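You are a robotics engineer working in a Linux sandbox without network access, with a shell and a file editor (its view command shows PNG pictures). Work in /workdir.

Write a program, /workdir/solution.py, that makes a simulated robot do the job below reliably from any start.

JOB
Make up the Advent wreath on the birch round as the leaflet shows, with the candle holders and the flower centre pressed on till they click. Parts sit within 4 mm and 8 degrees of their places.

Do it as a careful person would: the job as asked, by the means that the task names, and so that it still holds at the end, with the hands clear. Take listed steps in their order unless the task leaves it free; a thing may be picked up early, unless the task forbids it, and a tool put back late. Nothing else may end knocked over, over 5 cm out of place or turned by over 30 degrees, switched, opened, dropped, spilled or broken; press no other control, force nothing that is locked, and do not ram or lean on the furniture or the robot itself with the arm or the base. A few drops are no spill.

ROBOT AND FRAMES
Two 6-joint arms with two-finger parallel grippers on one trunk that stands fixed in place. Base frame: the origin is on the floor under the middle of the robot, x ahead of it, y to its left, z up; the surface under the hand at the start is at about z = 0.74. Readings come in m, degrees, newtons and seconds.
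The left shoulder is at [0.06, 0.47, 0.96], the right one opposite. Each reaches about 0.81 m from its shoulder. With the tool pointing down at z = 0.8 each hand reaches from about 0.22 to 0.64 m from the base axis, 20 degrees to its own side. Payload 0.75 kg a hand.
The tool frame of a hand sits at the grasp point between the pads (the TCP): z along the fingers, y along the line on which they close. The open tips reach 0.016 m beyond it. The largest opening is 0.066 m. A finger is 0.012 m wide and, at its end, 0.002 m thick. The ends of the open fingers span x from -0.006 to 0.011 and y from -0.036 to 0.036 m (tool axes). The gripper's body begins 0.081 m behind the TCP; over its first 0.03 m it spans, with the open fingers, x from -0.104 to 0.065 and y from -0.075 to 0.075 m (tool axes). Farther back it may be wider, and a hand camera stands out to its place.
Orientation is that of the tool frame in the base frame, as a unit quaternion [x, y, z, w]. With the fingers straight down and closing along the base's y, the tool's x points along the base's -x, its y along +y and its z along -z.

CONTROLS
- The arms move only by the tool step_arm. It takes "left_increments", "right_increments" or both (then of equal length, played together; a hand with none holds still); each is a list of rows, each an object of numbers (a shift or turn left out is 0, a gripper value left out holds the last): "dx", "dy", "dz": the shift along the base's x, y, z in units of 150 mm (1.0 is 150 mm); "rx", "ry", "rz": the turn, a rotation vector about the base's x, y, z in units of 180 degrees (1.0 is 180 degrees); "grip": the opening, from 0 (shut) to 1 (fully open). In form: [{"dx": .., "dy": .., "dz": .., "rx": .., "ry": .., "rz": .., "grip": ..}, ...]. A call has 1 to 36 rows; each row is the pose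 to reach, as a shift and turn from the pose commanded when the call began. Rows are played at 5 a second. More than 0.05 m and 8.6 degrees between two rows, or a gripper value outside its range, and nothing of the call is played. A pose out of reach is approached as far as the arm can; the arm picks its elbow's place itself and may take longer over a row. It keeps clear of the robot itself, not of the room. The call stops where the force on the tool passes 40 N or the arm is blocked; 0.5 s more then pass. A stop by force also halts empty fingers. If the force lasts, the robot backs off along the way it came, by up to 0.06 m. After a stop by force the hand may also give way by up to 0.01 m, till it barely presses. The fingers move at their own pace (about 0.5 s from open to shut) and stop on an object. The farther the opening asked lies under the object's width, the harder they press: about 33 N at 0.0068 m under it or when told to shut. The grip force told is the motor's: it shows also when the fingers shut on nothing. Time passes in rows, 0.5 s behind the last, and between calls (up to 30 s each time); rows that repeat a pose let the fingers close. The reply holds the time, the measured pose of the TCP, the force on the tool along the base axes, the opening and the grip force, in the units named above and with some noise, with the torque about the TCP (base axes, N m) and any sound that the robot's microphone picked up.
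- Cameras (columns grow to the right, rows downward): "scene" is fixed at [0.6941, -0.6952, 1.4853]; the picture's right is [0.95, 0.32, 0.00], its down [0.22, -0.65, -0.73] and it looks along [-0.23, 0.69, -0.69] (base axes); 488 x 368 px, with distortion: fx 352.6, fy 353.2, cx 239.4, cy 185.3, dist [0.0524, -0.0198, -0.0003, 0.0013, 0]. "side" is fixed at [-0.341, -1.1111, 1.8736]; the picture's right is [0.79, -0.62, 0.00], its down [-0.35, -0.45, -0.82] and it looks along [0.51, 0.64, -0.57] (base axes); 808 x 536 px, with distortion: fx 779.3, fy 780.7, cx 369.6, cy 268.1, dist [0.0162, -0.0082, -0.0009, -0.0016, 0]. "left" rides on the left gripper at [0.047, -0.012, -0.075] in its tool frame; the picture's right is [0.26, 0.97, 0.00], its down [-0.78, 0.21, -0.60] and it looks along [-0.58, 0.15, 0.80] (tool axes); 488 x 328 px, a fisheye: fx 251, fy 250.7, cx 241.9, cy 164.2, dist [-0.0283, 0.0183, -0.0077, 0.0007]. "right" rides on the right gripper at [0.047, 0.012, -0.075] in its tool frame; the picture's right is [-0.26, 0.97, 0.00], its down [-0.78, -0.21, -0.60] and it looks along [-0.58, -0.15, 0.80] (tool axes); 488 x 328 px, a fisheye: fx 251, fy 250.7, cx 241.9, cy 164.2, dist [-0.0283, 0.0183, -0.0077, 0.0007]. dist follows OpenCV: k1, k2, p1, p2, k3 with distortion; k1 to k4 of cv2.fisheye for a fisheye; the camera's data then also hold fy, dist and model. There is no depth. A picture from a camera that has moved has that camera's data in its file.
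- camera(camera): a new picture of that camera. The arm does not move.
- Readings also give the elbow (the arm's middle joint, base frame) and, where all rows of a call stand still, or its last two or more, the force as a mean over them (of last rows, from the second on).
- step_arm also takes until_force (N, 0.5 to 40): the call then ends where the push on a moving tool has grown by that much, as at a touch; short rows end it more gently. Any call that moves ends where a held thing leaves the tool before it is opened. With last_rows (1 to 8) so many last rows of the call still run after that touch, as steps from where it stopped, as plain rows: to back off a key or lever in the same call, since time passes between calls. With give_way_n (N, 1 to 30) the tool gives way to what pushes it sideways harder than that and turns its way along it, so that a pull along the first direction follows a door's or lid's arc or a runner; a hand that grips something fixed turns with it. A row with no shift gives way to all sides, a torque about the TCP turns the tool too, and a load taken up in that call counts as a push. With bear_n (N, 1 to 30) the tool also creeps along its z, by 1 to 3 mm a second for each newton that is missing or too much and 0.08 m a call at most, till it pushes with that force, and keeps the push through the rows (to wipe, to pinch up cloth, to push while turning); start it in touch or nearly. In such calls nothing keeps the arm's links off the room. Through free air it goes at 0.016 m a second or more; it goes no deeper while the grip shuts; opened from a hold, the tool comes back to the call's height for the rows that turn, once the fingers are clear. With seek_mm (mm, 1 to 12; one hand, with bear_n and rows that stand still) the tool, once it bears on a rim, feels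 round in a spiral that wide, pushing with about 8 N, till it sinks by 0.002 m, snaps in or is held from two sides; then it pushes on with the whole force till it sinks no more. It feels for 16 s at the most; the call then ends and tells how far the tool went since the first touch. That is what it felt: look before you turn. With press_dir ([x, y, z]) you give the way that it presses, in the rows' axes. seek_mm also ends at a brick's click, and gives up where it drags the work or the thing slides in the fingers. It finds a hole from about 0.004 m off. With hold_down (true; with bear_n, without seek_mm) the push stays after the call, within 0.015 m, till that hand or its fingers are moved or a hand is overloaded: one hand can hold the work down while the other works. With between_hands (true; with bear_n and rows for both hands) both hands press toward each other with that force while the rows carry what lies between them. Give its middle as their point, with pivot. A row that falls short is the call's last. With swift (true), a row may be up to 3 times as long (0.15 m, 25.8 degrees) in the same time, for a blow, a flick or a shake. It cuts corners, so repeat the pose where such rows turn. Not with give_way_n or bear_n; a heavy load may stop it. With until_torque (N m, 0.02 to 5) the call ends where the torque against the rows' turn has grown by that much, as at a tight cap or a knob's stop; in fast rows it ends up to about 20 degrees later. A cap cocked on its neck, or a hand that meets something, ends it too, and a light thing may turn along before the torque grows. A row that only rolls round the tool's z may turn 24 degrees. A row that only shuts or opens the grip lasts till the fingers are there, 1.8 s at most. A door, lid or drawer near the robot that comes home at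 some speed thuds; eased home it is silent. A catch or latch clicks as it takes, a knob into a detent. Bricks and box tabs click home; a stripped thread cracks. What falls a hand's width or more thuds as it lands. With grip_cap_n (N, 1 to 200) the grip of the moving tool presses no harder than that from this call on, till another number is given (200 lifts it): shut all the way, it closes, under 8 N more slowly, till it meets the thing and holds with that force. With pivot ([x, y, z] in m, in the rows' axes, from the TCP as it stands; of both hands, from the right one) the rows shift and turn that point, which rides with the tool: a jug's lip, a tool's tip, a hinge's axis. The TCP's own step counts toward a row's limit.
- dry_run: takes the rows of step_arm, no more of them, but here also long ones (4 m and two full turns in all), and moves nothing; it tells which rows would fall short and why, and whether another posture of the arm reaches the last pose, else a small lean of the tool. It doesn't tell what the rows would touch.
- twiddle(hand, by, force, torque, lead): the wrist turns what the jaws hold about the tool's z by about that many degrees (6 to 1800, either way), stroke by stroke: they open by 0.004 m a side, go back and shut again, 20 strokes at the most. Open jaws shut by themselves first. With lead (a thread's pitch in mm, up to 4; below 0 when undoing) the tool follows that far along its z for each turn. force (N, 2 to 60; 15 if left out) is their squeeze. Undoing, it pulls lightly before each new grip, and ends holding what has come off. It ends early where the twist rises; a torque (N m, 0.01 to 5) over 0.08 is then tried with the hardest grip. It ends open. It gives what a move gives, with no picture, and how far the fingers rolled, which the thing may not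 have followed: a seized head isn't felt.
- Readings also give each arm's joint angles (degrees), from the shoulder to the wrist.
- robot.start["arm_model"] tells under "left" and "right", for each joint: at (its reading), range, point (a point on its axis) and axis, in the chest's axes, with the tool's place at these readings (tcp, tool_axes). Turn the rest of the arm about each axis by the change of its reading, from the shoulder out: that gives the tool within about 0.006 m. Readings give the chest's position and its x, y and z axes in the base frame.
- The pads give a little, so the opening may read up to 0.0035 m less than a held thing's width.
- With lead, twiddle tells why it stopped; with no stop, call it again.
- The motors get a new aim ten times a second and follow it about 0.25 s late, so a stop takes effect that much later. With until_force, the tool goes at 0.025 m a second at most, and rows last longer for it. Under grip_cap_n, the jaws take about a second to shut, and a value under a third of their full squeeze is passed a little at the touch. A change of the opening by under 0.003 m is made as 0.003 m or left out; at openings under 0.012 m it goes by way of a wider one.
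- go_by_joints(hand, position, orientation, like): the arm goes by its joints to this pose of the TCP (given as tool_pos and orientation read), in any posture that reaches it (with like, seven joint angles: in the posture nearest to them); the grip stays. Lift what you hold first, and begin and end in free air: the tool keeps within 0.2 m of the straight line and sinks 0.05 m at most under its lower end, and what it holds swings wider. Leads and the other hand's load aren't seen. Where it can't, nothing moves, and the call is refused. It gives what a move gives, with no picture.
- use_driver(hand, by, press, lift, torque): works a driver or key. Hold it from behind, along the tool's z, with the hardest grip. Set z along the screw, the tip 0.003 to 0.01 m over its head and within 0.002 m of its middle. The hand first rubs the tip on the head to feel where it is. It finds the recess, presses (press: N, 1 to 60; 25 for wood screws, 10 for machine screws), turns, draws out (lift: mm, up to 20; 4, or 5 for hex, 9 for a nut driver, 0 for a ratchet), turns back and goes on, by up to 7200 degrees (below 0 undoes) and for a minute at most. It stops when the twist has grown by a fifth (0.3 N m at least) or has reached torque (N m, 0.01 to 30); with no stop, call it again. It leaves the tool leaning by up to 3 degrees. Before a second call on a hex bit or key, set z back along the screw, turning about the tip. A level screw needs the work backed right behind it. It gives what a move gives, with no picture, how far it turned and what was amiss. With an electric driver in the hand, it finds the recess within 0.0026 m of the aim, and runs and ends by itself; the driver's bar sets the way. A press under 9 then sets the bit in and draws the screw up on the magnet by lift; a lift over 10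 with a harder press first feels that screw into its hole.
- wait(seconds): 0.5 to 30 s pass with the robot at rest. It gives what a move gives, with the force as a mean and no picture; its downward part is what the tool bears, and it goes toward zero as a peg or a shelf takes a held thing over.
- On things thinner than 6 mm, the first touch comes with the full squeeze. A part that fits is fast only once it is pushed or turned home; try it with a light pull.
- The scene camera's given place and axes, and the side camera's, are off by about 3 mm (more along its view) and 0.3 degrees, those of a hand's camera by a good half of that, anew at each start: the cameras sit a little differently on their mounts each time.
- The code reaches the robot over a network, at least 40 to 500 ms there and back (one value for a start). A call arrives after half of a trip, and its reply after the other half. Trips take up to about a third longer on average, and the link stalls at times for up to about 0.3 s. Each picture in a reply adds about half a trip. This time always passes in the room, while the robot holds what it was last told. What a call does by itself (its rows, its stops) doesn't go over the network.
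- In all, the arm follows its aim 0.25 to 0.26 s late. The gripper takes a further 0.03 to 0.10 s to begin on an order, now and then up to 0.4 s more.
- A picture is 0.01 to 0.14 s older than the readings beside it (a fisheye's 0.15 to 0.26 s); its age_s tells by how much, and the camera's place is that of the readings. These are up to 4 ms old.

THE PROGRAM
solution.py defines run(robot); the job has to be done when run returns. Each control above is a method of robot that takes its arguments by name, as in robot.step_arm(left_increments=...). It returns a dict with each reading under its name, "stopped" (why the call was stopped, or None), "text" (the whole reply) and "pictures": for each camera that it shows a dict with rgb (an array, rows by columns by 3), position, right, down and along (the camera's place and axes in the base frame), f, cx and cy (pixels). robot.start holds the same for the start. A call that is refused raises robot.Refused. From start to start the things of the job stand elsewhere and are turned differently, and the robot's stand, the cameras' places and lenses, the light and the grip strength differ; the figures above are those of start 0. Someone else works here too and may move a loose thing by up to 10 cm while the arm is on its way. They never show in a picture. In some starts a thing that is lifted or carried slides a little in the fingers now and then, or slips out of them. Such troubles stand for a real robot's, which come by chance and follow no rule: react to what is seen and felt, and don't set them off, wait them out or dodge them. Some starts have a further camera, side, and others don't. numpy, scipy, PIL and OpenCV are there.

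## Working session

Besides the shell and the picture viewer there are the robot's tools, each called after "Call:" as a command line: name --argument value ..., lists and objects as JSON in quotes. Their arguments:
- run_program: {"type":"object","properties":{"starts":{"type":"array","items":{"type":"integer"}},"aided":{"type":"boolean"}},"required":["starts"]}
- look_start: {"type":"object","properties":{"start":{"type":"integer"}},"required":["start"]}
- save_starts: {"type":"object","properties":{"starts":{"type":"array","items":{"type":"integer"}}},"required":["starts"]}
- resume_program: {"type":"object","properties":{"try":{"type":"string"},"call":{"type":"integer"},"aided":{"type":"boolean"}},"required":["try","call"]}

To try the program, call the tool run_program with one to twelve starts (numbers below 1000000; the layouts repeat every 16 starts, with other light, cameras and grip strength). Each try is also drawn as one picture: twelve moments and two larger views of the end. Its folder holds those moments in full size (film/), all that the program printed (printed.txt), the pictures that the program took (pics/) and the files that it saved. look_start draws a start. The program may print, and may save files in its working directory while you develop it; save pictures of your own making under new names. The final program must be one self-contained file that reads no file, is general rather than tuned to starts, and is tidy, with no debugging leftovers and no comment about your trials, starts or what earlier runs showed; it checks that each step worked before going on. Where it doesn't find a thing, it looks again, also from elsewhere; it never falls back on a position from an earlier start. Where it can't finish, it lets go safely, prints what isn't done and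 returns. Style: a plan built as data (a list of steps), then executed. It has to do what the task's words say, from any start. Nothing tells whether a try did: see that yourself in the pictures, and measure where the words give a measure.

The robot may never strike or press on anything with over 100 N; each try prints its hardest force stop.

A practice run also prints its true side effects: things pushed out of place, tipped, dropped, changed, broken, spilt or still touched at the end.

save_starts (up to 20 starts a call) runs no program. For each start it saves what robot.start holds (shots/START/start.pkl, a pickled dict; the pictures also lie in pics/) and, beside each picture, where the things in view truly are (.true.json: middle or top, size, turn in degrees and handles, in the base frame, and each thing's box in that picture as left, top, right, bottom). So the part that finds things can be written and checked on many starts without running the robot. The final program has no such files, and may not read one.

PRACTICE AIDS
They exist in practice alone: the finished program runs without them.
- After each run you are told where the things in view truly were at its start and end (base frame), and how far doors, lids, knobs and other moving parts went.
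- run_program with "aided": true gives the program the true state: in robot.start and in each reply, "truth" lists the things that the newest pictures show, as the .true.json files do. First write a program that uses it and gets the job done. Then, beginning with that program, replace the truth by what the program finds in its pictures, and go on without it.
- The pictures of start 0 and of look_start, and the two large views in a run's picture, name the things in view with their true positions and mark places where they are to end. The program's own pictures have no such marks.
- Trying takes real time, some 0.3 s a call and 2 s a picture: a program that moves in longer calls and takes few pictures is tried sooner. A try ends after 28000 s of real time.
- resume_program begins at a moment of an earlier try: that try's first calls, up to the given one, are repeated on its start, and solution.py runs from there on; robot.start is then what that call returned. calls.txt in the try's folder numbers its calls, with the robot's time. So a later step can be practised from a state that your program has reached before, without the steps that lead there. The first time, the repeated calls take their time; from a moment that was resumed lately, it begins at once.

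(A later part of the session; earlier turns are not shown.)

```bash
cd /workdir; cat src/a5_sight.py src/a6_search.py src/a7_moves.py
```

```text
# ------------------------------------------------------------------- sight

def outline(view, part, spacing=3.0):
    """For each piece: its colour and roughness, points on its share of the silhouette, and their normals in the picture."""
    hulls = []
    for colour, rough, points in part.kind.pieces:
        points = carry(part.frame, points)
        pixels = view.project(points)
        order = cv2.convexHull(np.float32(pixels), returnPoints=False)[:, 0]
        order = np.r_[order, order[0]]
        edges = np.diff(pixels[order], axis=0)
        hulls.append((colour, rough, points[order], pixels[order[:-1]], edges, unit(edges[:, ::-1] * [1, -1])))
    for colour, rough, points, corners, edges, normals in hulls:
        way = np.r_[0, np.cumsum(norm(edges))]
        stops = np.arange(0, way[-1], spacing)
        rim = np.stack([np.interp(stops, way, axis) for axis in points.T], -1)
        pixels, free = view.project(rim), np.ones(len(rim), bool)
        for *_, other, _, outward in hulls:
            if other is not corners:
                free &= (pixels @ outward.T - np.sum(other * outward, 1)).max(1) > 1.5
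        if free.any():
            yield colour, rough, rim[free], normals[np.searchsorted(way, stops[free], "right") - 1]
    if faces(view, part) > 0.2:
        rim = carry(part.frame, lathe(part.kind.bore[None], int(8 + 3 * part.kind.bore[1] / MM)))
        pixels = view.project(rim)
        normals = unit((np.roll(pixels, 1, 0) - np.roll(pixels, -1, 0))[:, ::-1] * [1, -1])
        yield "bore", 0.03 * part.kind.bore[1], rim, normals * np.sign(normals[0] @ (pixels[0] - pixels.mean(0)))


def faces(view, part):
    """How squarely a part's bore is turned to a camera."""
    if part.kind.bore is None:
        return -1
    height = part.kind.bore[0]
    return unit(view.eye - part.foot - height * part.axis) @ part.axis * np.sign(height - part.kind.middle)


def trace(world, view, part, reach):
    """Outline points and normals, how far along these the picture has its edge, and how surely."""
    found, steps = [], np.arange(-2 * reach - 10, 2 * reach + 11) / 2
    for colour, rough, points, normals in outline(view, part):
        lines = view.project(points)[:, None] + steps[:, None] * normals[:, None]
        clear, shades = cv2.erode(sample(view.clear, lines), np.ones((1, 5))), sample(view.smooth, lines)
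        span = 5 if colour == "scales" else 3
        own = cv2.blur(sample(view.colours[colour], lines), (2 * span - 1, 1))
        drop = np.clip(np.roll(own, span, 1) - np.roll(own, -span, 1), 0, 2) / 2
        sharp = norm(np.gradient(shades, axis=1)) / (norm(shades) + 40) / 0.03
        strength = drop if colour == "scales" else np.minimum(2 * drop, 1) * (sharp + 0.3 * drop)
        best = 10 + np.argmax((strength * np.exp(-0.5 * (steps / reach)**2))[:, 10:-10], 1)
        left, peak, right = (strength[np.arange(len(best)), best + k] for k in (-1, 0, 1))
        offset = steps[best] + 0.5 * np.clip((right - left) / (2 * np.maximum(2 * peak - left - right, 1e-6)), -1, 1)
        sure = np.minimum(peak * 2, 1) * clear[np.arange(len(best)), best] * clear[:, len(steps) // 2]
        sure *= world.in_sight(view.eye, points)
        noise = 0.45 + rough * view.focal[0] / norm(part.middle - view.eye)
        found.append(np.c_[points, normals, offset, sure, np.full(len(best), noise)])
    return np.vstack(found)


def doubt(shift, spin, frame=np.eye(4)):
    """The information in a guess that may be off by these shifts and turns along a frame's axes."""
    axes = np.kron(np.eye(2), frame[:3, :3])
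    return axes @ np.diag(np.r_[np.broadcast_to(shift, 3), np.broadcast_to(spin, 3)]**-2.0) @ axes.T


def fit(world, part, views, known, reaches=(10, 6, 4, 3, 2, 2), guess=None):
    """The part moved till its outline lies on the edges in the views."""
    guess = guess or part
    for reach in reaches:
        slopes, rows = [], []
        for view in views:
            found = trace(world, view, part, reach)
            points, normals = found[:, :3], found[:, 3:5]
            push = np.stack([np.sum((view.project(points + d) - view.project(points)) * normals, 1) / 1e-5
                             for d in np.eye(3) * 1e-5], -1)
            slopes.append(np.c_[push, np.cross(points - part.middle, push)])
            rows.append(found[:, 5:])
        slope, (offset, sure, noise) = np.vstack(slopes), np.vstack(rows).T
        change, astray = np.zeros(6), part.change_from(guess)
        for tolerance in (reach / 2, 1.5, 1.5):
            weighted = slope.T * sure / (1 + ((offset - slope @ change) / noise / tolerance)**2) / noise**2 / 3
            change = np.linalg.solve(known + weighted @ slope, weighted @ offset - known @ astray)
        part = part.changed(change)
    return part


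def agreement(world, view, part):
    """The share of a part's visible outline that lies right on edges."""
    found = trace(world, view, part, 3)
    offset, sure, noise = found[:, 5:].T
    shown = sample(view.clear, view.project(found[:, :3])[None])[0] * world.in_sight(view.eye, found[:, :3])
    return np.sum(sure * np.exp(-0.5 * (offset / noise)**2)) / (shown.sum() + 5)


def likeness(world, view, part):
    """How well a part's pieces are filled with their colours, less the spill around; and the share in view."""
    pixels = [view.project(carry(part.frame, points)) for *_, points in part.kind.pieces]
    labels = np.zeros(view.clear.shape, np.uint8)
    for label, piece in enumerate(pixels, 1):
        fill(labels, piece, label)
    inside = np.nonzero(cv2.erode(labels, disc(3)) * view.clear)
    around = (cv2.dilate(labels, disc(11)) > 0) & (cv2.dilate(labels, disc(3)) == 0)
    own = np.choose(labels[inside] - 1, [np.clip(view.colours[colour][inside], -1, 1) for colour, *_ in part.kind.pieces])
    behind = view.eye + view.rays(np.transpose(inside[::-1])) * norm(part.middle - view.eye)
    own = own[(own > 0) | world.in_sight(view.eye, behind)]
    spill = np.sum((np.maximum(view.colours[part.kind.colour], 0) * view.clear)[around]) / (view.clear[around].sum() + 20)
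    area = cv2.contourArea(cv2.convexHull(np.float32(np.vstack(pixels))))
    return own.sum() / (len(own) + 20) - spill, len(own) / max(area, len(own), 1)


# ------------------------------------------------------------------ search

def fibonacci(count):
    height = 1 - (2 * np.arange(count) + 1) / count
    return np.sqrt(1 - height**2)[:, None] * heading(np.arange(count) * np.pi * (3 - 5**0.5)) + height[:, None] * UP


AXES = np.vstack([UP, fibonacci(900)[:730]])
AXIS_FRAMES = np.array([swing(UP, axis) for axis in AXES])
REST_TILTS = {CENTRE: (90,), CANDLE: (90,), HOLDER: (45, 104)}


def colour_spots(world, kind, views):
    """Places where the views agree on a kind's colour, the likeliest first."""
    grid = carry(world.mat, lattice(range(-312, 250, 6), range(-540, 660, 6), range(745, 826, 8)))
    height = world.fixed_distance(grid)
    grid = grid[(height > min(kind.middle, kind.core) - 7 * MM) & (height < kind.middle + 5 * MM)]
    votes, voters = np.zeros((2, len(grid)))
    for view in views:
        pixels, far = view.project(grid), norm(grid - view.eye)
        weight = world.in_sight(view.eye, grid) * np.minimum(0.3 / far, 1)**3
        for size, share in ((0.55, 0.7), (1.0, 0.3)):
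            half = (size * kind.core * view.focal[0] / far + 0.5)[:, None]
            low, high = (np.rint(pixels + 0.5 + side * half).astype(int) for side in (-1, 1))
            area = np.prod(high - low, 1)
            (x0, y0), (x1, y1) = (np.clip(corner, 0, view.clear.shape[::-1]).T for corner in (low, high))
            for tally, image in ((votes, view.colours[kind.colour] * view.clear), (voters, view.clear)):
                sums = cv2.integral(image)
                tally += share * weight * (sums[y1, x1] - sums[y0, x1] - sums[y1, x0] + sums[y0, x0]) / area
    scores = votes / (voters + 0.7)
    while scores.max() > -0.1:
        spot = grid[np.argmax(scores)]
        scores[norm(grid - spot) < max(1.4 * kind.core, 0.018)] = -1
        yield spot


def unrest(world, kind, middle, frames):
    """For each turn of a part about its middle: how many mm it is sunk in, hovering or free to topple."""
    points = middle + (kind.hull - kind.middle * UP) @ frames.transpose(0, 2, 1)
    axes, gaps = frames[:, :, 2], world.distance(points)
    falling = unit(axes * axes[:, 2:] - UP)
    body = kind.hull[:, 2] > kind.middle / 2
    topple = world.distance(points[:, body] + 4 * MM * falling[:, None]).min(1) + 1.5 * MM
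    propped = gaps[:, kind.hull[:, 2] < 1 * MM].min(1) * (axes[:, 2] > np.cos(70 * DEG))
    faults = [-gaps.min(1) - 2.5 * MM, np.maximum(gaps.min(1), propped) - 2.5 * MM, topple * (np.abs(axes[:, 2]) < np.cos(12 * DEG))]
    return np.sum(np.clip(faults, 0, 12 * MM), 0) / MM


def pin_signs(world, view, kind, middle, axes=AXES):
    """For each axis, how much a view speaks for a pick's pin (and cap) lying along it and ending where it should."""
    heights = np.r_[-7, -4.5, np.linspace(1.5, 20 if kind is BAUBLE else 13, 9)] * MM
    points = middle + (heights[:, None] - kind.middle) * axes[:, None]
    rays = unit(points - view.eye)
    passing = np.sum((middle - points) * rays, -1)
    hidden = (passing < 0) & (norm(middle - points - passing[..., None] * rays) < kind.core + 2 * MM)
    flank = unit(np.cross(axes[:, None], rays)) * 5.5 * MM
    pixels = view.project(points)
    left, centre, right = (sample(view.colours["pin"], view.project(points + side * flank)) for side in (-1, 0, 1))
    signs = np.clip((centre - np.maximum(left, right)) * 1.5, -0.3, 1.3) - 0.3
    if kind is BAUBLE:
        signs[:, -3:] = sample(view.colours["brass"], pixels[:, -3:])
    signs = signs * sample(view.clear, pixels) * ~hidden * world.in_sight(view.eye, points)
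    overrun = np.maximum(signs[:, :2].min(1), 0) * (np.abs(np.sum(axes * rays[:, 0], 1)) < 0.8)
    return signs[:, 2:].mean(1) - overrun


def end_sign(world, view, part):
    """How much a view speaks for a pick's pin, or the bore of the flower centre, being at this end."""
    if part.kind in (CONE, BAUBLE):
        return pin_signs(world, view, part.kind, part.middle, part.axis[None])[0]
    if part.kind is not CENTRE:
        return 0
    inner, outer = (sample(view.colours["bore"], view.project(carry(part.frame, lathe(np.array([[0, radius]]), 12)))[None]).mean()
                    for radius in (1.3 * MM, 6.5 * MM))
    shown = sample(view.clear, view.project(part.foot)[None, None])[0, 0]
    return np.clip(inner - outer - 0.7, -1, 1) * np.clip(3 * faces(view, part) - 0.6, 0, 1) * shown


def match(world, part, views):
    """How much like the part the views look where it should be; near views count more."""
    scores, shares = np.array([likeness(world, view, part) for view in views]).T
    scores = 0.7 * scores + [0.8 * agreement(world, view, part) - 0.25 for view in views]
    weights = shares * [world.in_sight(view.eye, part.points + 3 * MM * UP).mean()**2 / norm(view.eye - part.middle)**2 for view in views]
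    return scores @ weights / (weights.sum() + 1.5)


def showing(world, views, point, count):
    """The nearest views that show a point."""
    shown = [view for view in views if sample(view.clear, view.project(point)[None, None]) > 0.5 and world.in_sight(view.eye, point + 6 * MM * UP)]
    return sorted(shown, key=lambda view: norm(view.eye - point))[:count]


def recognise(world, kind, middle, views):
    """The resting pose of a part near a point that explains the views best, how well, and whether its ends are certain."""
    loose, level = doubt(12 * MM, 0.3), doubt(12 * MM, (0.03, 0.03, 0.3))
    views = [unhidden(world, view, middle) for view in views]
    if kind.leaves:
        seeds = [kind.at(middle, UP, spin) for spin in np.arange(4) * np.pi / 2 / kind.leaves]
        parts = [fit(world, seed, views, doubt(20 * MM, (0.1, 0.1, 0.5)), (14, 10, 10, 6, 4, 3, 2, 2)) for seed in seeds]
    elif kind in REST_TILTS:
        axes = [np.sin(tilt * DEG) * heading(k * np.pi / 4) + np.cos(tilt * DEG) * UP for tilt in REST_TILTS[kind] for k in range(8)]
        parts = [fit(world, kind.at(middle, axis), views[:3], loose, (10, 6, 4)) for axis in axes + [-UP]]
        parts = sorted(parts, key=lambda part: -match(world, part, views[:3]))[:3]
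        parts = [fit(world, part, views, loose, (6, 4, 2, 2)) for part in parts] + [fit(world, kind.at(middle), views, level)]
    else:
        parts = [fit(world, kind.at(middle), views, level)]
        middle = fit(world, parts[0], views, loose, (4, 3)).middle
        support = sum(pin_signs(world, view, kind, middle) * min(0.2 / norm(view.eye - middle), 1) for view in views)
        support -= 0.08 * unrest(world, kind, middle, AXIS_FRAMES)
        for _ in range(4):
            axis = AXES[np.argmax(support)]
            support[AXES @ axis > np.cos(28 * DEG)] = -np.inf
            parts.append(fit(world, kind.at(middle, axis), views, doubt(5 * MM, 0.09), (6, 3, 2)))

    def judged(part):
        socketed = world.socketed(part)
        faults = -15 if socketed else unrest(world, kind, part.middle, part.frame[None, :3, :3])[0]
        signs = np.sort([end_sign(world, view, part) for view in views])
        merit = match(world, part, views) - 0.02 * faults + 0.2 * np.clip(signs.sum(), -1, 2) - 0.03 * part.tilt
        plain = socketed or (part.tilt < 20 * DEG if kind is CENTRE else kind not in (CONE, BAUBLE))
        return merit, part, plain or signs[-1] > 0.7 or signs[-2] > 0.25

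    verdicts = sorted(map(judged, parts), key=lambda verdict: -verdict[0])
    merit, part, shown = verdicts[0]
    rival = max([other for other, turned, _ in verdicts if angle_between(turned.axis, part.axis) > 20 * DEG] + [0.35])
    return part, merit, shown and merit > rival + 0.15


def unmixed(world, views, kind):
    """The views without the known parts that have the colour of a kind."""
    return [view.without(*(part.points for part in world.parts if part.kind.colour == kind.colour)) for view in views]


def unhidden(world, view, point):
    """A view without the known parts that stand before a point."""
    return view.without(*(part.points for part in world.parts
                          if not part.kind.leaves and norm(part.middle - view.eye) < norm(point - view.eye) - 0.02))


def take_stock(world, views, kinds):
    """Add the missing parts that the views show to the world's loose ones."""
    for kind in filter(world.missing, kinds):
        rest = unmixed(world, views, kind)
        slots = list(world.calibration.holes()[CANDLE_SLOTS] + (kind.middle - HOLE_DEPTH) * UP) if kind is CANDLE else []
        for spot in islice(chain(slots, colour_spots(world, kind, rest)), 30):
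            near = showing(world, rest, spot, 4)
            dismissed = sum(part.kind is kind and norm(part.middle - spot) < 0.02 for part in world.vanished) > 1
            if len(near) > 1 and not dismissed and not world.taken(spot, 5 * MM):
                part, merit, _ = recognise(world, kind, spot, near)
                if merit > 0.3 and not world.taken(part.middle, 2 * MM):
                    world.loose.append(part)
            if not world.missing(kind):
                break


def in_hand(world, views, held):
    """The pose of a held part in the tool frame, and its likeness; the first view is that hand's own."""
    tool = views[0].tool
    guess = held.moved(tool)
    known = doubt(np.array([2.5, 1.5, 2.5]) * MM, np.array([2, 10, 2]) * DEG, tool)
    slides = [slide * guess.axis for slide in (0, 0.007, -0.007, -0.014)]
    seeds = [np.r_[slide, 0, 0, 0] for slide in slides] + [np.r_[0, 0, 0, tip * tool[:3, 1]] for tip in (-0.8, -0.5, -0.25, 0.25, 0.5, 0.8)]

    def alike(part):
        return np.mean([likeness(world, view, part)[0] for view in views])

    def score(part):
        edges = np.mean([agreement(world, view, part) for view in views])
        pin = np.mean([end_sign(world, view, part) for view in views])
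        return edges + 0.5 * alike(part) + 0.15 * pin - 4 * norm(part.middle - guess.middle) - 0.1 * angle_between(part.axis, guess.axis)

    part = max((fit(world, guess.changed(seed), views, known, (8, 5, 3, 3)) for seed in seeds), key=score)
    part = fit(world, part, views, known, (3, 2, 2), guess)
    return part.moved(inverse(tool)), alike(part)


# ------------------------------------------------------------------ travel

TRAVEL_GAP, PARTS_TOP = 0.018, 0.797


def raised(arm, tool, lift):
    """A tool frame lifted, and drawn in as far as the arm's reach demands."""
    tool = shifted(tool, lift * UP)
    wrist = tool[:3, 3] - WRIST_TO_TCP * tool[:3, 2] - arm.shoulder
    excess = norm(wrist[:2]) - np.sqrt((WRIST_REACH - 2 * MM)**2 - wrist[2]**2)
    return shifted(tool, -max(excess, 0) * heading(bearing(wrist)))


def travel(world, arm, tool, opening=None, alone=True, **options):
    """Go to a tool frame over everything on the table, as low as is safe."""
    other = arm.other
    if alone:
        park(world, other)
    shape = np.vstack([arm.shape, hand_points(opening)]) if opening else arm.shape
    start, neighbour = arm.tool, cKDTree(carry(other.tool, other.shape))

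    def gaps(frame):
        """The room to all that is known, and the height over small parts that may not be."""
        points = carry(frame, shape)
        room = min(world.clearance(points), neighbour.query(points, distance_upper_bound=0.05)[0].min() - 0.012)
        return np.array([room, points[:, 2].min() - PARTS_TOP])

    at_start, at_end = (np.minimum(gaps(end), TRAVEL_GAP) - 2 * MM for end in (start, tool))
    for level in (0, 0.82, 0.85, 0.88, 0.91, 0.95, 1.0):
        up, down = (raised(arm, end, max(level - end[2, 3], 0)) for end in (start, tool))
        rise = between(start, up, 0.02) if level > start[2, 3] else []
        fall = between(down, tool, 0.015) if level > tool[2, 3] else []
        across = sweep(arm.shoulder, arm.joints_for(up), arm.joints_for(down))
        frames, needs = [arm.tool_at(q) for q in across], [at_start] * len(rise) + [at_end] * len(fall)
        for frame in frames:
            ramps = [least + 0.3 * norm((frame - end)[:3, 3]) for least, end in ((at_start, start), (at_end, tool))]
            needs.append(np.minimum(np.min(ramps, axis=0), TRAVEL_GAP))
        if all(np.all(gaps(frame) > need) for frame, need in zip(rise + fall + frames, needs)):
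            break
    else:
        if tool is not arm.home:
            raise Trouble("no free way")
    arm.drive([arm.joints_for(frame) for frame in rise] + across + [arm.joints_for(frame) for frame in fall],
              grip=opening, **options)


def park(world, arm):
    if norm(arm.tool[:3, 3] - arm.home[:3, 3]) > 0.05:
        travel(world, arm, arm.home, alone=False)


def at_ease(arm, tool):
    """How awkward a tool frame is for an arm; None if it is out of reach."""
    q = solve(arm.shoulder, tool)
    if q is None:
        return None
    stretch = norm(tool[:3, 3] - WRIST_TO_TCP * tool[:3, 2] - arm.shoulder)
    return (max(0, stretch - 0.555) / 0.025)**2 + (max(0, 28 * DEG - q[4]) / (9 * DEG))**2 + (q[3] / 2.2)**2 + (q[5] / 3)**2


def looking(arm, target, yaw, lean, distance, below=17 * DEG):
    """The tool frame whose camera has a target this far off, in the clear part of its picture."""
    rotation = attitude(yaw, lean)
    return pose(target - rotation @ (distance * np.array([-np.sin(below), 0, np.cos(below)]) + arm.mount[:3, 3]), rotation)


def face(world, arm, target, aside, dip, distance, beside=None):
    """Turn a camera on a target from as near to the wished side, dip and distance as is free and in reach.

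    Points that the other hand may take up are given as beside; without them it is parked.
    """
    options, shape = [], hand_points(MAX_OPENING)
    neighbour = cKDTree(np.zeros((1, 3)) if beside is None else beside)
    for astray in np.arange(-90, 91, 15) * DEG:
        for steeper in np.array([-12, 0, 12, 25, 40]) * DEG:
            for farther in (0, 0.03, 0.07):
                for below in np.array([12, 24, 36]) * DEG:
                    yaw = bearing(target - arm.shoulder) + aside + astray
                    tool = looking(arm, target, yaw, np.pi / 2 - dip - steeper - below, distance + farther, below)
                    effort = at_ease(arm, tool)
                    if effort is not None:
                        options.append((0.15 * effort + (astray / 0.6)**2 + (steeper / 0.25)**2 + farther / 0.04 + 2 * abs(below - 0.4), tool))
    for _, tool in sorted(options, key=lambda option: option[0]):
        eye = carry(tool, arm.mount[:3, 3])
        sight, hand = target + unit(eye - target) * np.arange(0.03 if beside is not None else 0.045, distance, 0.01)[:, None], carry(tool, shape)
        if world.clearance(sight) > 6 * MM and world.clearance(hand) > 0.02 and neighbour.query(hand)[0].min() > 0.035:
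            travel(world, arm, tool, opening=MAX_OPENING, alone=beside is None, rest=1)
            return True
    return False


def look_at(world, arm, target, aside, dip, distance):
    return arm.look() if face(world, arm, target, aside, dip, distance) else None
```

```bash
cd /workdir; cat src/a8_grips.py src/a9_actions.py
```

```text
# ---------------------------------------------------------------- planning

STEM_TOP, HOLDER_FOOT = 0.806, ROUND_TOP - 0.014
# The width in the fingers, and the height of either the pads' middle or the fingertips' lower corner.
GRIPS = {GREEN: (16, 5.2, "corner"), RED: (16, 5.2, "corner"), CENTRE: (17.4, 3.5, "corner"), HOLDER: (27.6, 20.5, "corner"),
         CONE: (35, 31, "pad"), BAUBLE: (33.4, 37.8, "pad"), CANDLE: (20.6, 70, "pad")}
PRESSING_LEANS, PLACING_LEANS, ALL_LEANS = (np.arange(*span) * DEG for span in ((0, 46, 5), (0, 71, 5), (-130, 131, 10)))
LYING_TILTS = {GREEN: (0,), RED: (0,), CENTRE: (0, 90), HOLDER: (49,), CONE: (90,), BAUBLE: (67,), CANDLE: (90,)}
TURNS = np.arange(0, 360, 10) * DEG


@dataclass(frozen=True)
class Place:
    """Where a part belongs, in the frame of the round. It starts to go in at the height of the mouth."""
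    kind: Kind
    hole: int | None
    foot: float
    mouth: float
    spin: float = 0.0
    clicks: bool = False

    @property
    def part(self):
        spot = np.zeros(2) if self.hole is None else holes_of(0, 0, 0)[self.hole, :2]
        return Part(self.kind, pose(np.r_[spot, self.foot], rot_z(self.spin)))


def width_of(kind):
    return GRIPS[kind][0] * MM


def gripped(kind, lean):
    """A part in the tool frame, its foot turned by lean from the fingers' way toward the camera."""
    _, height, by = GRIPS[kind]
    axis = -np.array([np.sin(lean), 0, np.cos(lean)])
    anchor = np.array([1.5, 0, 9 if kind is CANDLE else 6])
    if by == "corner":
        depth = 6 * np.sin(lean)**2
        anchor, height = np.array([1.5 + 5 * np.clip(3 * lean, -1, 1), 0, 16 - depth]), height + depth * np.cos(lean)
    return Part(kind, pose((anchor - height * axis) * MM, rot_y(np.pi + lean)))


def way_back(tool):
    """The direction in which open fingers come and go: up and back, in their own plane."""
    return unit(UP - tool[2, 1] * tool[:3, 1] - tool[:3, 2])


def crowding(world, tool, opening):
    """A cost for the hand's nearness to things, there and on its way back; None if it would touch."""
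    shape = hand_points(opening)
    needs = np.where(shape[:, 2] > 0, 1.5, np.where(shape[:, 2] > -70 * MM, 3.5, 7)) * MM
    cost = 0
    for back in (0, 0.015, 0.04):
        spare = world.distance(carry(shifted(tool, back * way_back(tool)), shape)) - needs
        if spare.min() < 0:
            return None
        cost += sum(np.exp(-spare[needs == need].min() / (5 * MM)) for need in set(needs))
    return cost


def handling(world, arm, tool, kind, lift=0.045):
    """The cost of taking or leaving a part with this tool frame, and the opening to use; None if it can't be done.

    Frames near those that were tried before cost more.
    """
    if tool[2, 2] > -0.25 or abs(tool[2, 1]) > 0.65:
        return None
    efforts = [at_ease(arm, shifted(tool, shift)) for shift in (0 * UP, lift * UP, 0.04 * way_back(tool))]
    if None in efforts:
        return None
    stale = sum(3 * np.exp(-(norm((tool - old)[:3, 3]) / 0.02)**2 - np.sum((tool - old)[:3, :3]**2) / 0.3) for old in world.tried)
    for extra, penalty in ((0.016, 0), (0.009, 1.5)):
        cost = crowding(world, tool, width_of(kind) + extra)
        if cost is not None:
            return cost + penalty + stale + np.mean(efforts) + 8 * tool[2, 1]**2, width_of(kind) + extra
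    return None


@dataclass
class Grasp:
    cost: float
    arm: Arm
    lean: float
    tool: np.ndarray
    opening: float


def grasps(world, arm, part, leans):
    """All ways for an arm to take a part. Where it seems sunk into the ground, the hand errs by as much."""
    found, sunk = [], 0 if world.socketed(part) else np.clip(-world.fixed_distance(part.points).min(), -2 * MM, 5 * MM)
    for lean in (lean for lean in leans if GRIPS[part.kind][2] == "pad" or abs(lean) < 91 * DEG):
        from_part = inverse(gripped(part.kind, lean).frame)
        for roll in TURNS:
            tool = part.frame @ pose(np.zeros(3), rot_z(roll)) @ from_part
            result = handling(world, arm, shifted(tool, sunk * UP), part.kind)
            if result:
                found.append(Grasp(result[0], arm, lean, tool, result[1]))
    return found


def placings(world, arm, place, held):
    """All ways to put a held part in its place: cost, tool frame and opening, the best first."""
    kind, target, found = place.kind, place.part.moved(world.wreath), []
    mouth = np.r_[target.foot[:2], place.mouth + 3 * MM]
    square = bearing(target.foot - arm.shoulder) + np.pi / 2 - bearing((target.frame @ inverse(held.frame))[:3, 1])
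    for spin in np.arange(kind.leaves) * 2 * np.pi / kind.leaves if kind.leaves else square + TURNS:
        tool = target.frame @ pose(np.zeros(3), rot_z(spin)) @ inverse(held.frame)
        result = handling(world, arm, tool, kind, place.mouth - place.foot + 0.015)
        if result:
            eye = carry(tool, arm.mount[:3, 3]) + (place.mouth - place.foot + 8 * MM) * UP
            blind = place.hole is not None and world.clearance(mouth + np.linspace(0.25, 0.9, 9)[:, None] * (eye - mouth)) < 3 * MM
            askew = np.sin(spin - square)**2
            found.append((result[0] + 2 * blind * (not place.clicks) + (6 if place.clicks else 0.7) * askew, tool, result[1]))
    return sorted(found, key=lambda option: option[0])


def direct_moves(world, part, places):
    """For each place that one grasp can take a part to: the cost and that grasp."""
    moves, ends = {}, {}
    for arm in world.arms:
        for grasp in sorted(grasps(world, arm, part, PRESSING_LEANS if places[0].clicks else PLACING_LEANS), key=lambda grasp: grasp.cost):
            cost = grasp.cost + ((grasp.lean - (10 if places[0].clicks else 35) * DEG) / (20 * DEG))**2
            for place in places:
                key = arm, place, grasp.lean, part.kind.leaves and id(grasp)
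                if place not in moves or cost < moves[place][0]:
                    if key not in ends:
                        ends[key] = placings(world.without(part), arm, place, part.moved(inverse(grasp.tool)))
                    if ends[key] and (place not in moves or cost + ends[key][0][0] < moves[place][0]):
                        moves[place] = cost + ends[key][0][0], grasp
    return moves


def free_spots(world, arm, radius):
    """Level patches of the mat or the table with room around them, the handiest for an arm first."""
    spots = carry(world.mat, lattice(range(-260, 150, 15), range(-420, 440, 20), (MAT_TOP / MM, TABLE_TOP / MM)))
    ring = lathe(np.array([[0, 0], [0, radius / 2], [0, radius]]), 12)
    level = np.abs(world.fixed_distance(spots[:, None] + ring + 4 * MM * UP) - 4 * MM).max(1) < 1 * MM
    spots = spots[level & (norm(spots[:, :2] - world.calibration.spot[:2]) > ROUND.radius + radius)]
    room = np.minimum(world.distance(spots + 0.06 * UP), np.min([part.distance(spots + 0.02 * UP) for part in world.parts + [world.round]], axis=0))
    costs = (np.abs(norm(spots - arm.shoulder) - 0.5) / 0.12)**2 + np.exp((radius + 0.02 - room) / 0.015)
    return spots[np.argsort(costs)]


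def layings(world, arm):
    """Ways to lay the load down where it is easy to take again, with its top toward the arm: cost, tool frame, opening."""
    kind, found = arm.load.kind, []
    for rank, spot in enumerate(free_spots(world, arm, max(kind.radius, kind.height / 2) + 0.008)[:40:4]):
        for tilt in np.array(LYING_TILTS[kind]) * DEG:
            for aside in (0, -0.5, 0.5) if tilt else (0,):
                part = kind.at(spot, np.sin(tilt) * heading(bearing(arm.shoulder - spot) + aside) + np.cos(tilt) * UP)
                frame = shifted(part.frame, (spot[2] + 1.5 * MM - part.points[:, 2].min()) * UP)
                for roll in TURNS:
                    tool = frame @ pose(np.zeros(3), rot_z(roll)) @ inverse(arm.load.frame)
                    result = handling(world, arm, tool, kind)
                    if result:
                        found.append((result[0] + 0.3 * rank + 3 * tilt + 2 * abs(aside), tool, result[1]))
    return sorted(found, key=lambda option: option[0])


# ----------------------------------------------------------------- finding

INSPECTION = ((-45, 42), (45, 42), (0, 28), (-85, 30), (85, 30), (0, 70))
# Spots on the table, from the middle of the mat, and the side to look from.
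SURVEY = [(-0.12, -0.22, -30), (-0.10, -0.36, 0), (0.08, -0.38, -35), (0.02, -0.30, 10), (0.14, -0.20, -10), (0.0, -0.19, 40),
          (-0.18, 0.12, 0), (-0.05, 0.19, -30), (0.13, 0.18, 10), (0.04, 0.26, 40), (0.14, 0.34, -25), (0.14, 0.50, -10),
          (0.11, 0.56, -40), (0.03, 0.40, -30), (-0.03, 0.32, 35), (-0.13, 0.40, 0), (-0.15, 0.28, 40), (-0.22, 0.32, -20)]
OUTSKIRTS = [(-0.24, 0.18, 20), (-0.22, 0.0, -10), (-0.05, 0.0, 0), (0.12, 0.0, 0), (-0.24, -0.18, 0), (-0.22, -0.4, 0), (-0.24, 0.5, 0)]
AROUND = [(0, 0, -25), (0, 0, 35), (0.07, 0, 0), (0, 0.08, -20), (-0.07, 0, 20), (0, -0.08, 20)]


def nearest_arm(world, point):
    return min(world.arms, key=lambda arm: norm(arm.shoulder - point))


def tour(world, frame, stops, turned=0):
    """Views of spots on the table that are given in a frame."""
    for x, y, aside in stops:
        spot = np.r_[carry(frame, [x, y, 0])[:2], 0.775]
        view = look_at(world, nearest_arm(world, spot), spot, (aside + turned) * DEG, 58 * DEG, 0.28)
        if view:
            yield view


def search(world, kinds, views=()):
    """Look for the missing parts of some kinds: where one was last seen, then all over the table from new sides."""
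    last = [part for part in world.vanished if part.kind in kinds][-1:]
    sights = [tour(world, pose(part.middle), AROUND) for part in last]
    sights += [tour(world, world.mat, SURVEY[::-1] + OUTSKIRTS, world.arms[0].random.choice([-40, -20, 20, 40]))]
    sights, views = chain(*sights), list(views)
    while any(map(world.missing, kinds)) and (more := list(islice(sights, 3 if len(views) < 6 else 6))):
        views += more
        take_stock(world, views, kinds)
        debug('search', len(views), [world.missing(kind) for kind in kinds])


def inspect(world, part):
    """Look closely at a loose part till its pose is certain, and put that pose in the world."""
    arm, others, views, merit = nearest_arm(world, part.middle), world.without(part), [], 0
    for aside, dip in INSPECTION:
        view = look_at(world, arm, part.middle, aside * DEG, dip * DEG, 0.12 + 1.5 * part.kind.radius)
        views += unmixed(others, [view] if view else [], part.kind)
        if view and len(views) > 1:
            found, merit, certain = recognise(others, part.kind, part.middle, views)
            debug('inspect', found, merit, certain)
            if certain or merit < 0.15:
                break
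    if merit < 0.25:
        raise world.lose(part)
    world.loose = others.loose + [found]
    return found


def follow_round(world, views, slack, cup=None):
    """Place the round anew by its open holes, or by one of its holders."""
    calibration, sightings = world.calibration, []
    for view in views:
        if cup is None:
            holes = set(range(12)) - {place.hole for place in world.filled}
            sightings.append(calibration.sighting(view, holes, max(slack, 2 * MM)))
            continue
        expected = cup.part.moved(world.wreath)
        seen = fit(world, expected, [view], doubt([3 * MM, 3 * MM, 1 * MM], 0.5 * DEG))
        if agreement(world, view, seen) > 0.25:
            sightings.append((view, view.project(calibration.holes()[[cup.hole]] + seen.middle - expected.middle), [cup.hole]))
    agreed = calibration.follow(sightings, slack)
    debug('holes', [list(map(int, s[2])) for s in sightings], calibration.miss, calibration.spot / [MM, MM, DEG])
    return agreed


# ---------------------------------------------------------------- handling

PADS = 0.01 * UP


def approach(world, grasp):
    """Bring the open hand to just before a grasp and take a picture."""
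    travel(world, grasp.arm, shifted(grasp.tool, 0.04 * way_back(grasp.tool)), opening=grasp.opening, rest=1)
    return grasp.arm.look()


def close_in(arm, tool):
    """Slide the open fingers into a grasp and shut them; tells the tool frame just before."""
    back, target = way_back(tool), carry(tool, PADS)
    arm.line(shifted(tool, 0.02 * back), pace=0.008)
    arm.settle(PADS, target + 0.016 * back, [2.5 * MM] * 3, 4)
    arm.steer(PADS, target + 0.006 * back)
    arm.settle(PADS, target, [1.2 * MM, 1.2 * MM, 0.9 * MM], 6)
    debug('close_in', arm.offset(PADS, target) / MM, turn_of(arm.tool[:3, :3] @ tool[:3, :3].T) / DEG)
    before = arm.tool
    arm.set_grip(0)
    return before


def let_go(arm, opening):
    """Open the fingers and draw them back."""
    arm.load = None
    arm.set_grip(opening)
    arm.line(shifted(arm.tool, 0.04 * way_back(arm.tool)), pace=0.007, rest=1)


def check_load(world, arm):
    if arm.width < width_of(arm.load.kind) / 2:
        part, arm.load = arm.load.moved(arm.tool), None
        raise world.lose(part)


def pick_up(world, part, grasp):
    arm, view = grasp.arm, approach(world, grasp)
    seen = fit(world, part, [view], doubt([1.5 * MM, 1.5 * MM, 0.7 * MM], 1 * DEG), (8, 4, 2, 2))
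    debug('pre-grasp', seen.change_from(part) / np.repeat([MM, DEG], 3), likeness(world, view, seen))
    if likeness(world, view, seen)[0] < 0.15 or norm(seen.middle - part.middle) > 5 * MM:
        raise Trouble(f"the {part.kind.name} is not where it was")
    held = seen.moved(inverse(close_in(arm, shifted(grasp.tool, seen.middle - part.middle))))
    debug('grip', arm.width / MM)
    if abs(arm.width + 1 * MM - width_of(part.kind)) > (7 if part.kind is CONE else 4) * MM:
        let_go(arm, grasp.opening + 0.008)
        raise Trouble(f"the fingers missed the {part.kind.name}")
    world.loose.remove(part)
    arm.load = held.moved(pose([0, -held.middle[1], 0]))
    arm.line(shifted(arm.tool, 0.04 * UP), pace=0.005, rest=1)
    check_load(world, arm)


def lay_down(world, arm):
    """Lay the load on a free patch, turned so that it is easy to take again."""
    for _, tool, opening in layings(world, arm)[:1]:
        travel(world, arm, shifted(tool, 0.025 * UP), rest=1)
        check_load(world, arm)
        point = arm.load.middle
        arm.line(shifted(tool, 0.008 * UP), pace=0.006, rest=1)
        arm.sink(point, carry(tool, point) - 1 * MM * UP, 2)
        world.loose.append(arm.load.moved(arm.tool))
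        debug('laid', world.loose[-1])
        return let_go(arm, opening + 0.008)
    raise Trouble(f"no room to lay the {arm.load.kind.name} down")


def turn_about(world, part):
    """Take a part in any way and lay it down more handily."""
    options = [grasp for arm in world.arms for grasp in grasps(world, arm, part, ALL_LEANS)]
    if not options:
        raise Trouble(f"the {part.kind.name} can't be gripped")
    grasp = min(options, key=lambda grasp: grasp.cost + 1.5 * (grasp.lean - 50 * DEG)**2)
    debug('TURN', part, grasp.arm.side, grasp.lean / DEG, grasp.cost)
    pick_up(world, part, grasp)
    lay_down(world, grasp.arm)


def recover(world):
    """After trouble, get the hands up and empty."""
    for arm in world.arms:
        for _ in range(3):
            with suppress(Trouble):
                arm.hold()
                if arm.load:
                    check_load(world, arm)
                elif arm.width < 0.05:
                    arm.set_grip(arm.width + 0.012)
                if arm.tool[2, 3] < 0.88:
                    arm.line(raised(arm, arm.tool, 0.04), pace=0.006)
                if arm.load:
                    lay_down(world, arm)
                break


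# -------------------------------------------------------------- setting in

# Sideways offsets in mm for one try after another.
TRIALS = [(0, 0), (0, 0), (0.9, 0), (-0.5, 0.8), (-0.5, -0.8), (0, 0), (0.8, 1.3), (-1.5, 0), (0.8, -1.3)]


def mouth_of(world, place):
    return np.r_[place.part.moved(world.wreath).foot[:2], place.mouth]


def watch(world, arm, place):
    """Bring the other hand's camera to where it sees the load and its place from the side."""
    helper, mouth = arm.other, mouth_of(world, place) + 4 * MM * UP
    room = np.vstack([carry(shifted(arm.tool, shift), np.vstack([arm.shape, hand_points(arm.width + 0.016)]))
                      for shift in (0 * UP, (place.foot - place.mouth - 0.016) * UP, 0.04 * way_back(arm.tool))])
    facing, across = bearing(np.cross(arm.tool[:3, 1], UP)), (140 if place.kind.leaves else 120) * DEG
    aside = min((wrap(facing + side * across - bearing(mouth - helper.shoulder)) for side in (-1, 1)), key=abs)
    if not face(world, helper, mouth, aside, (40 if place.kind.leaves else 26) * DEG, 0.17, room):
        raise Trouble("no side view of the place")


def measure(world, arm, place, slack=0.5 * MM):
    """Find the load and its place in both cameras; tells where the load's foot is from the mouth."""
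    check_load(world, arm)
    own, side = arm.look(), arm.other.look()
    load = arm.load.moved(own.tool)
    hiding = [load.points + shift * UP for shift in (0, -1.5 * MM)]
    cup = next((other for other in world.filled if other.kind is HOLDER and other.hole == place.hole), None)
    follow_round(world, [own.without(*hiding), side.without(*own.fingers, *hiding)], slack, cup)
    own, side = own.place(), side.place()
    held, score = in_hand(world, [own, unhidden(world, side.without(*own.fingers), load.middle)], arm.load)
    debug('in hand', held.change_from(arm.load) / np.repeat([MM, DEG], 3), score, held.moved(own.tool), 'off', arm.offset(held.foot, mouth_of(world, place)) / MM)
    if score < 0.1:
        raise Trouble(f"the {place.kind.name} has slipped in the fingers")
    arm.load = held
    return arm.offset(held.foot, mouth_of(world, place))


def line_up(world, arm, place):
    """Bring the load upright to just over its place, from above; tells the opening to let go with."""
    for attempt in range(5):
        options = placings(world, arm, place, arm.load)
        if not options:
            raise Trouble(f"no way to set the {place.kind.name} in as it is held")
        miss = arm.offset(arm.load.foot, mouth_of(world, place))
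        near = norm(miss[:2]) < 0.02 and miss[2] < 0.04

        def twist(tool):
            return norm(turn_of(tool[:3, :3] @ arm.tool[:3, :3].T))

        _, tool, opening = min(options, key=lambda option: option[0] + (20 if near else 1) * twist(option[1]))
        tool = shifted(tool, (place.mouth - place.foot + 0.012) * UP)
        if near and twist(tool) < 15 * DEG:
            arm.line(shifted(tool, 0.01 * UP), pace=0.006)
        else:
            travel(world, arm, shifted(tool, 0.01 * UP))
            watch(world, arm, place)
        arm.line(tool, pace=0.004, rest=1)
        miss = measure(world, arm, place, 2 * MM)
        load = arm.load.moved(arm.tool)
        spin = wrap(load.change_from(place.part.moved(world.wreath))[5], 2 * np.pi / place.kind.leaves) if place.kind.leaves else 0
        if max(load.tilt, abs(spin)) < (3 + 0.5 * attempt) * DEG and miss[2] > 4 * MM:
            break
    return opening


def dip(arm, mouth):
    """Come down on a mouth in steps that take out the foot's sideways error; tells whether it is met."""
    for _ in range(16):
        miss = arm.offset(arm.load.foot, mouth)
        aside, height = norm(miss[:2]), miss[2]
        debug('hover', miss / MM)
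        if height < 0.8 * MM:
            return aside < 1.5 * MM or height < -2 * MM
        if aside < 0.55 * MM and height < 4.5 * MM:
            level, weight = -1.5 * MM, 0.5
        elif aside < 0.3 * height and height > 4.5 * MM:
            level, weight = 0.55 * height, 0.5
        else:
            level, weight = max(height - 1 * MM, 2.5 * MM), 0.25
        arm.steer(arm.load.foot, mouth + level * UP, (1, 1, weight))
    return False


def enter(world, arm, place):
    """Start the load into its place; tells the opening to let go with and the push."""
    for trial in TRIALS:
        opening = line_up(world, arm, place)
        mouth = mouth_of(world, place) + np.r_[trial, 0] * MM
        if dip(arm, mouth):
            push = arm.sink(arm.load.foot, mouth - 4.5 * MM * UP, 3)
            miss = measure(world, arm, place)
            if arm.clicked or (miss[2] < -2.5 * MM and norm(miss[:2]) < 3 * MM):
                return opening, push
        debug('blocked')
        arm.line(shifted(arm.tool, 0.01 * UP), pace=0.003)
    raise Trouble(f"the {place.kind.name} won't go in")


def fault(seen, target):
    """How far a part is out of its place, as a share of what is allowed."""
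    change = seen.change_from(target)
    spin = wrap(change[5], 2 * np.pi / seen.kind.leaves) if seen.kind.leaves else 0
    return max(norm(change[:3]) / (3.5 * MM), seen.tilt / (7 * DEG), abs(spin) / (6 * DEG))


def set_in(world, arm, place):
    """Put the load in its place, press it home if it is to click, and see that it sits."""
    with world.calibration.supple():
        arm.clicked = False
        opening, push = enter(world, arm, place)
        load, foot = arm.load, place.part.moved(world.wreath).foot
        height = load.kind.height if load.kind is HOLDER else (PADS - load.foot) @ load.axis
        pivot, seat = load.foot + height * load.axis, foot + height * UP
        arm.sink(pivot, seat + (0 if place.clicks else 0.5 * MM) * UP, 4, push)
        if place.clicks:
            arm.press(pivot, seat)
        arm.relax()
        world.filled.append(place)
        let_go(arm, opening)
        views = [arm.look(), arm.other.look()]
        views[1] = views[1].without(*views[0].fingers)
        follow_round(world, views, 1 * MM)
        target = place.part.moved(world.wreath)
        seen = fit(world, target, views, doubt([1 * MM, 1 * MM, 5 * MM], 4 * DEG))
        there = max(likeness(world, view, seen)[0] for view in views) > 0.2
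        debug('placed', seen.change_from(target) / np.repeat([MM, DEG], 3), [round(float(likeness(world, view, seen)[0]), 2) for view in views], arm.clicked, seen)
    if not (arm.clicked if place.clicks else there and fault(seen, target) < 1):
        world.filled.remove(place)
        world.loose.append(seen)
        raise Trouble(f"the {place.kind.name} doesn't sit")
```

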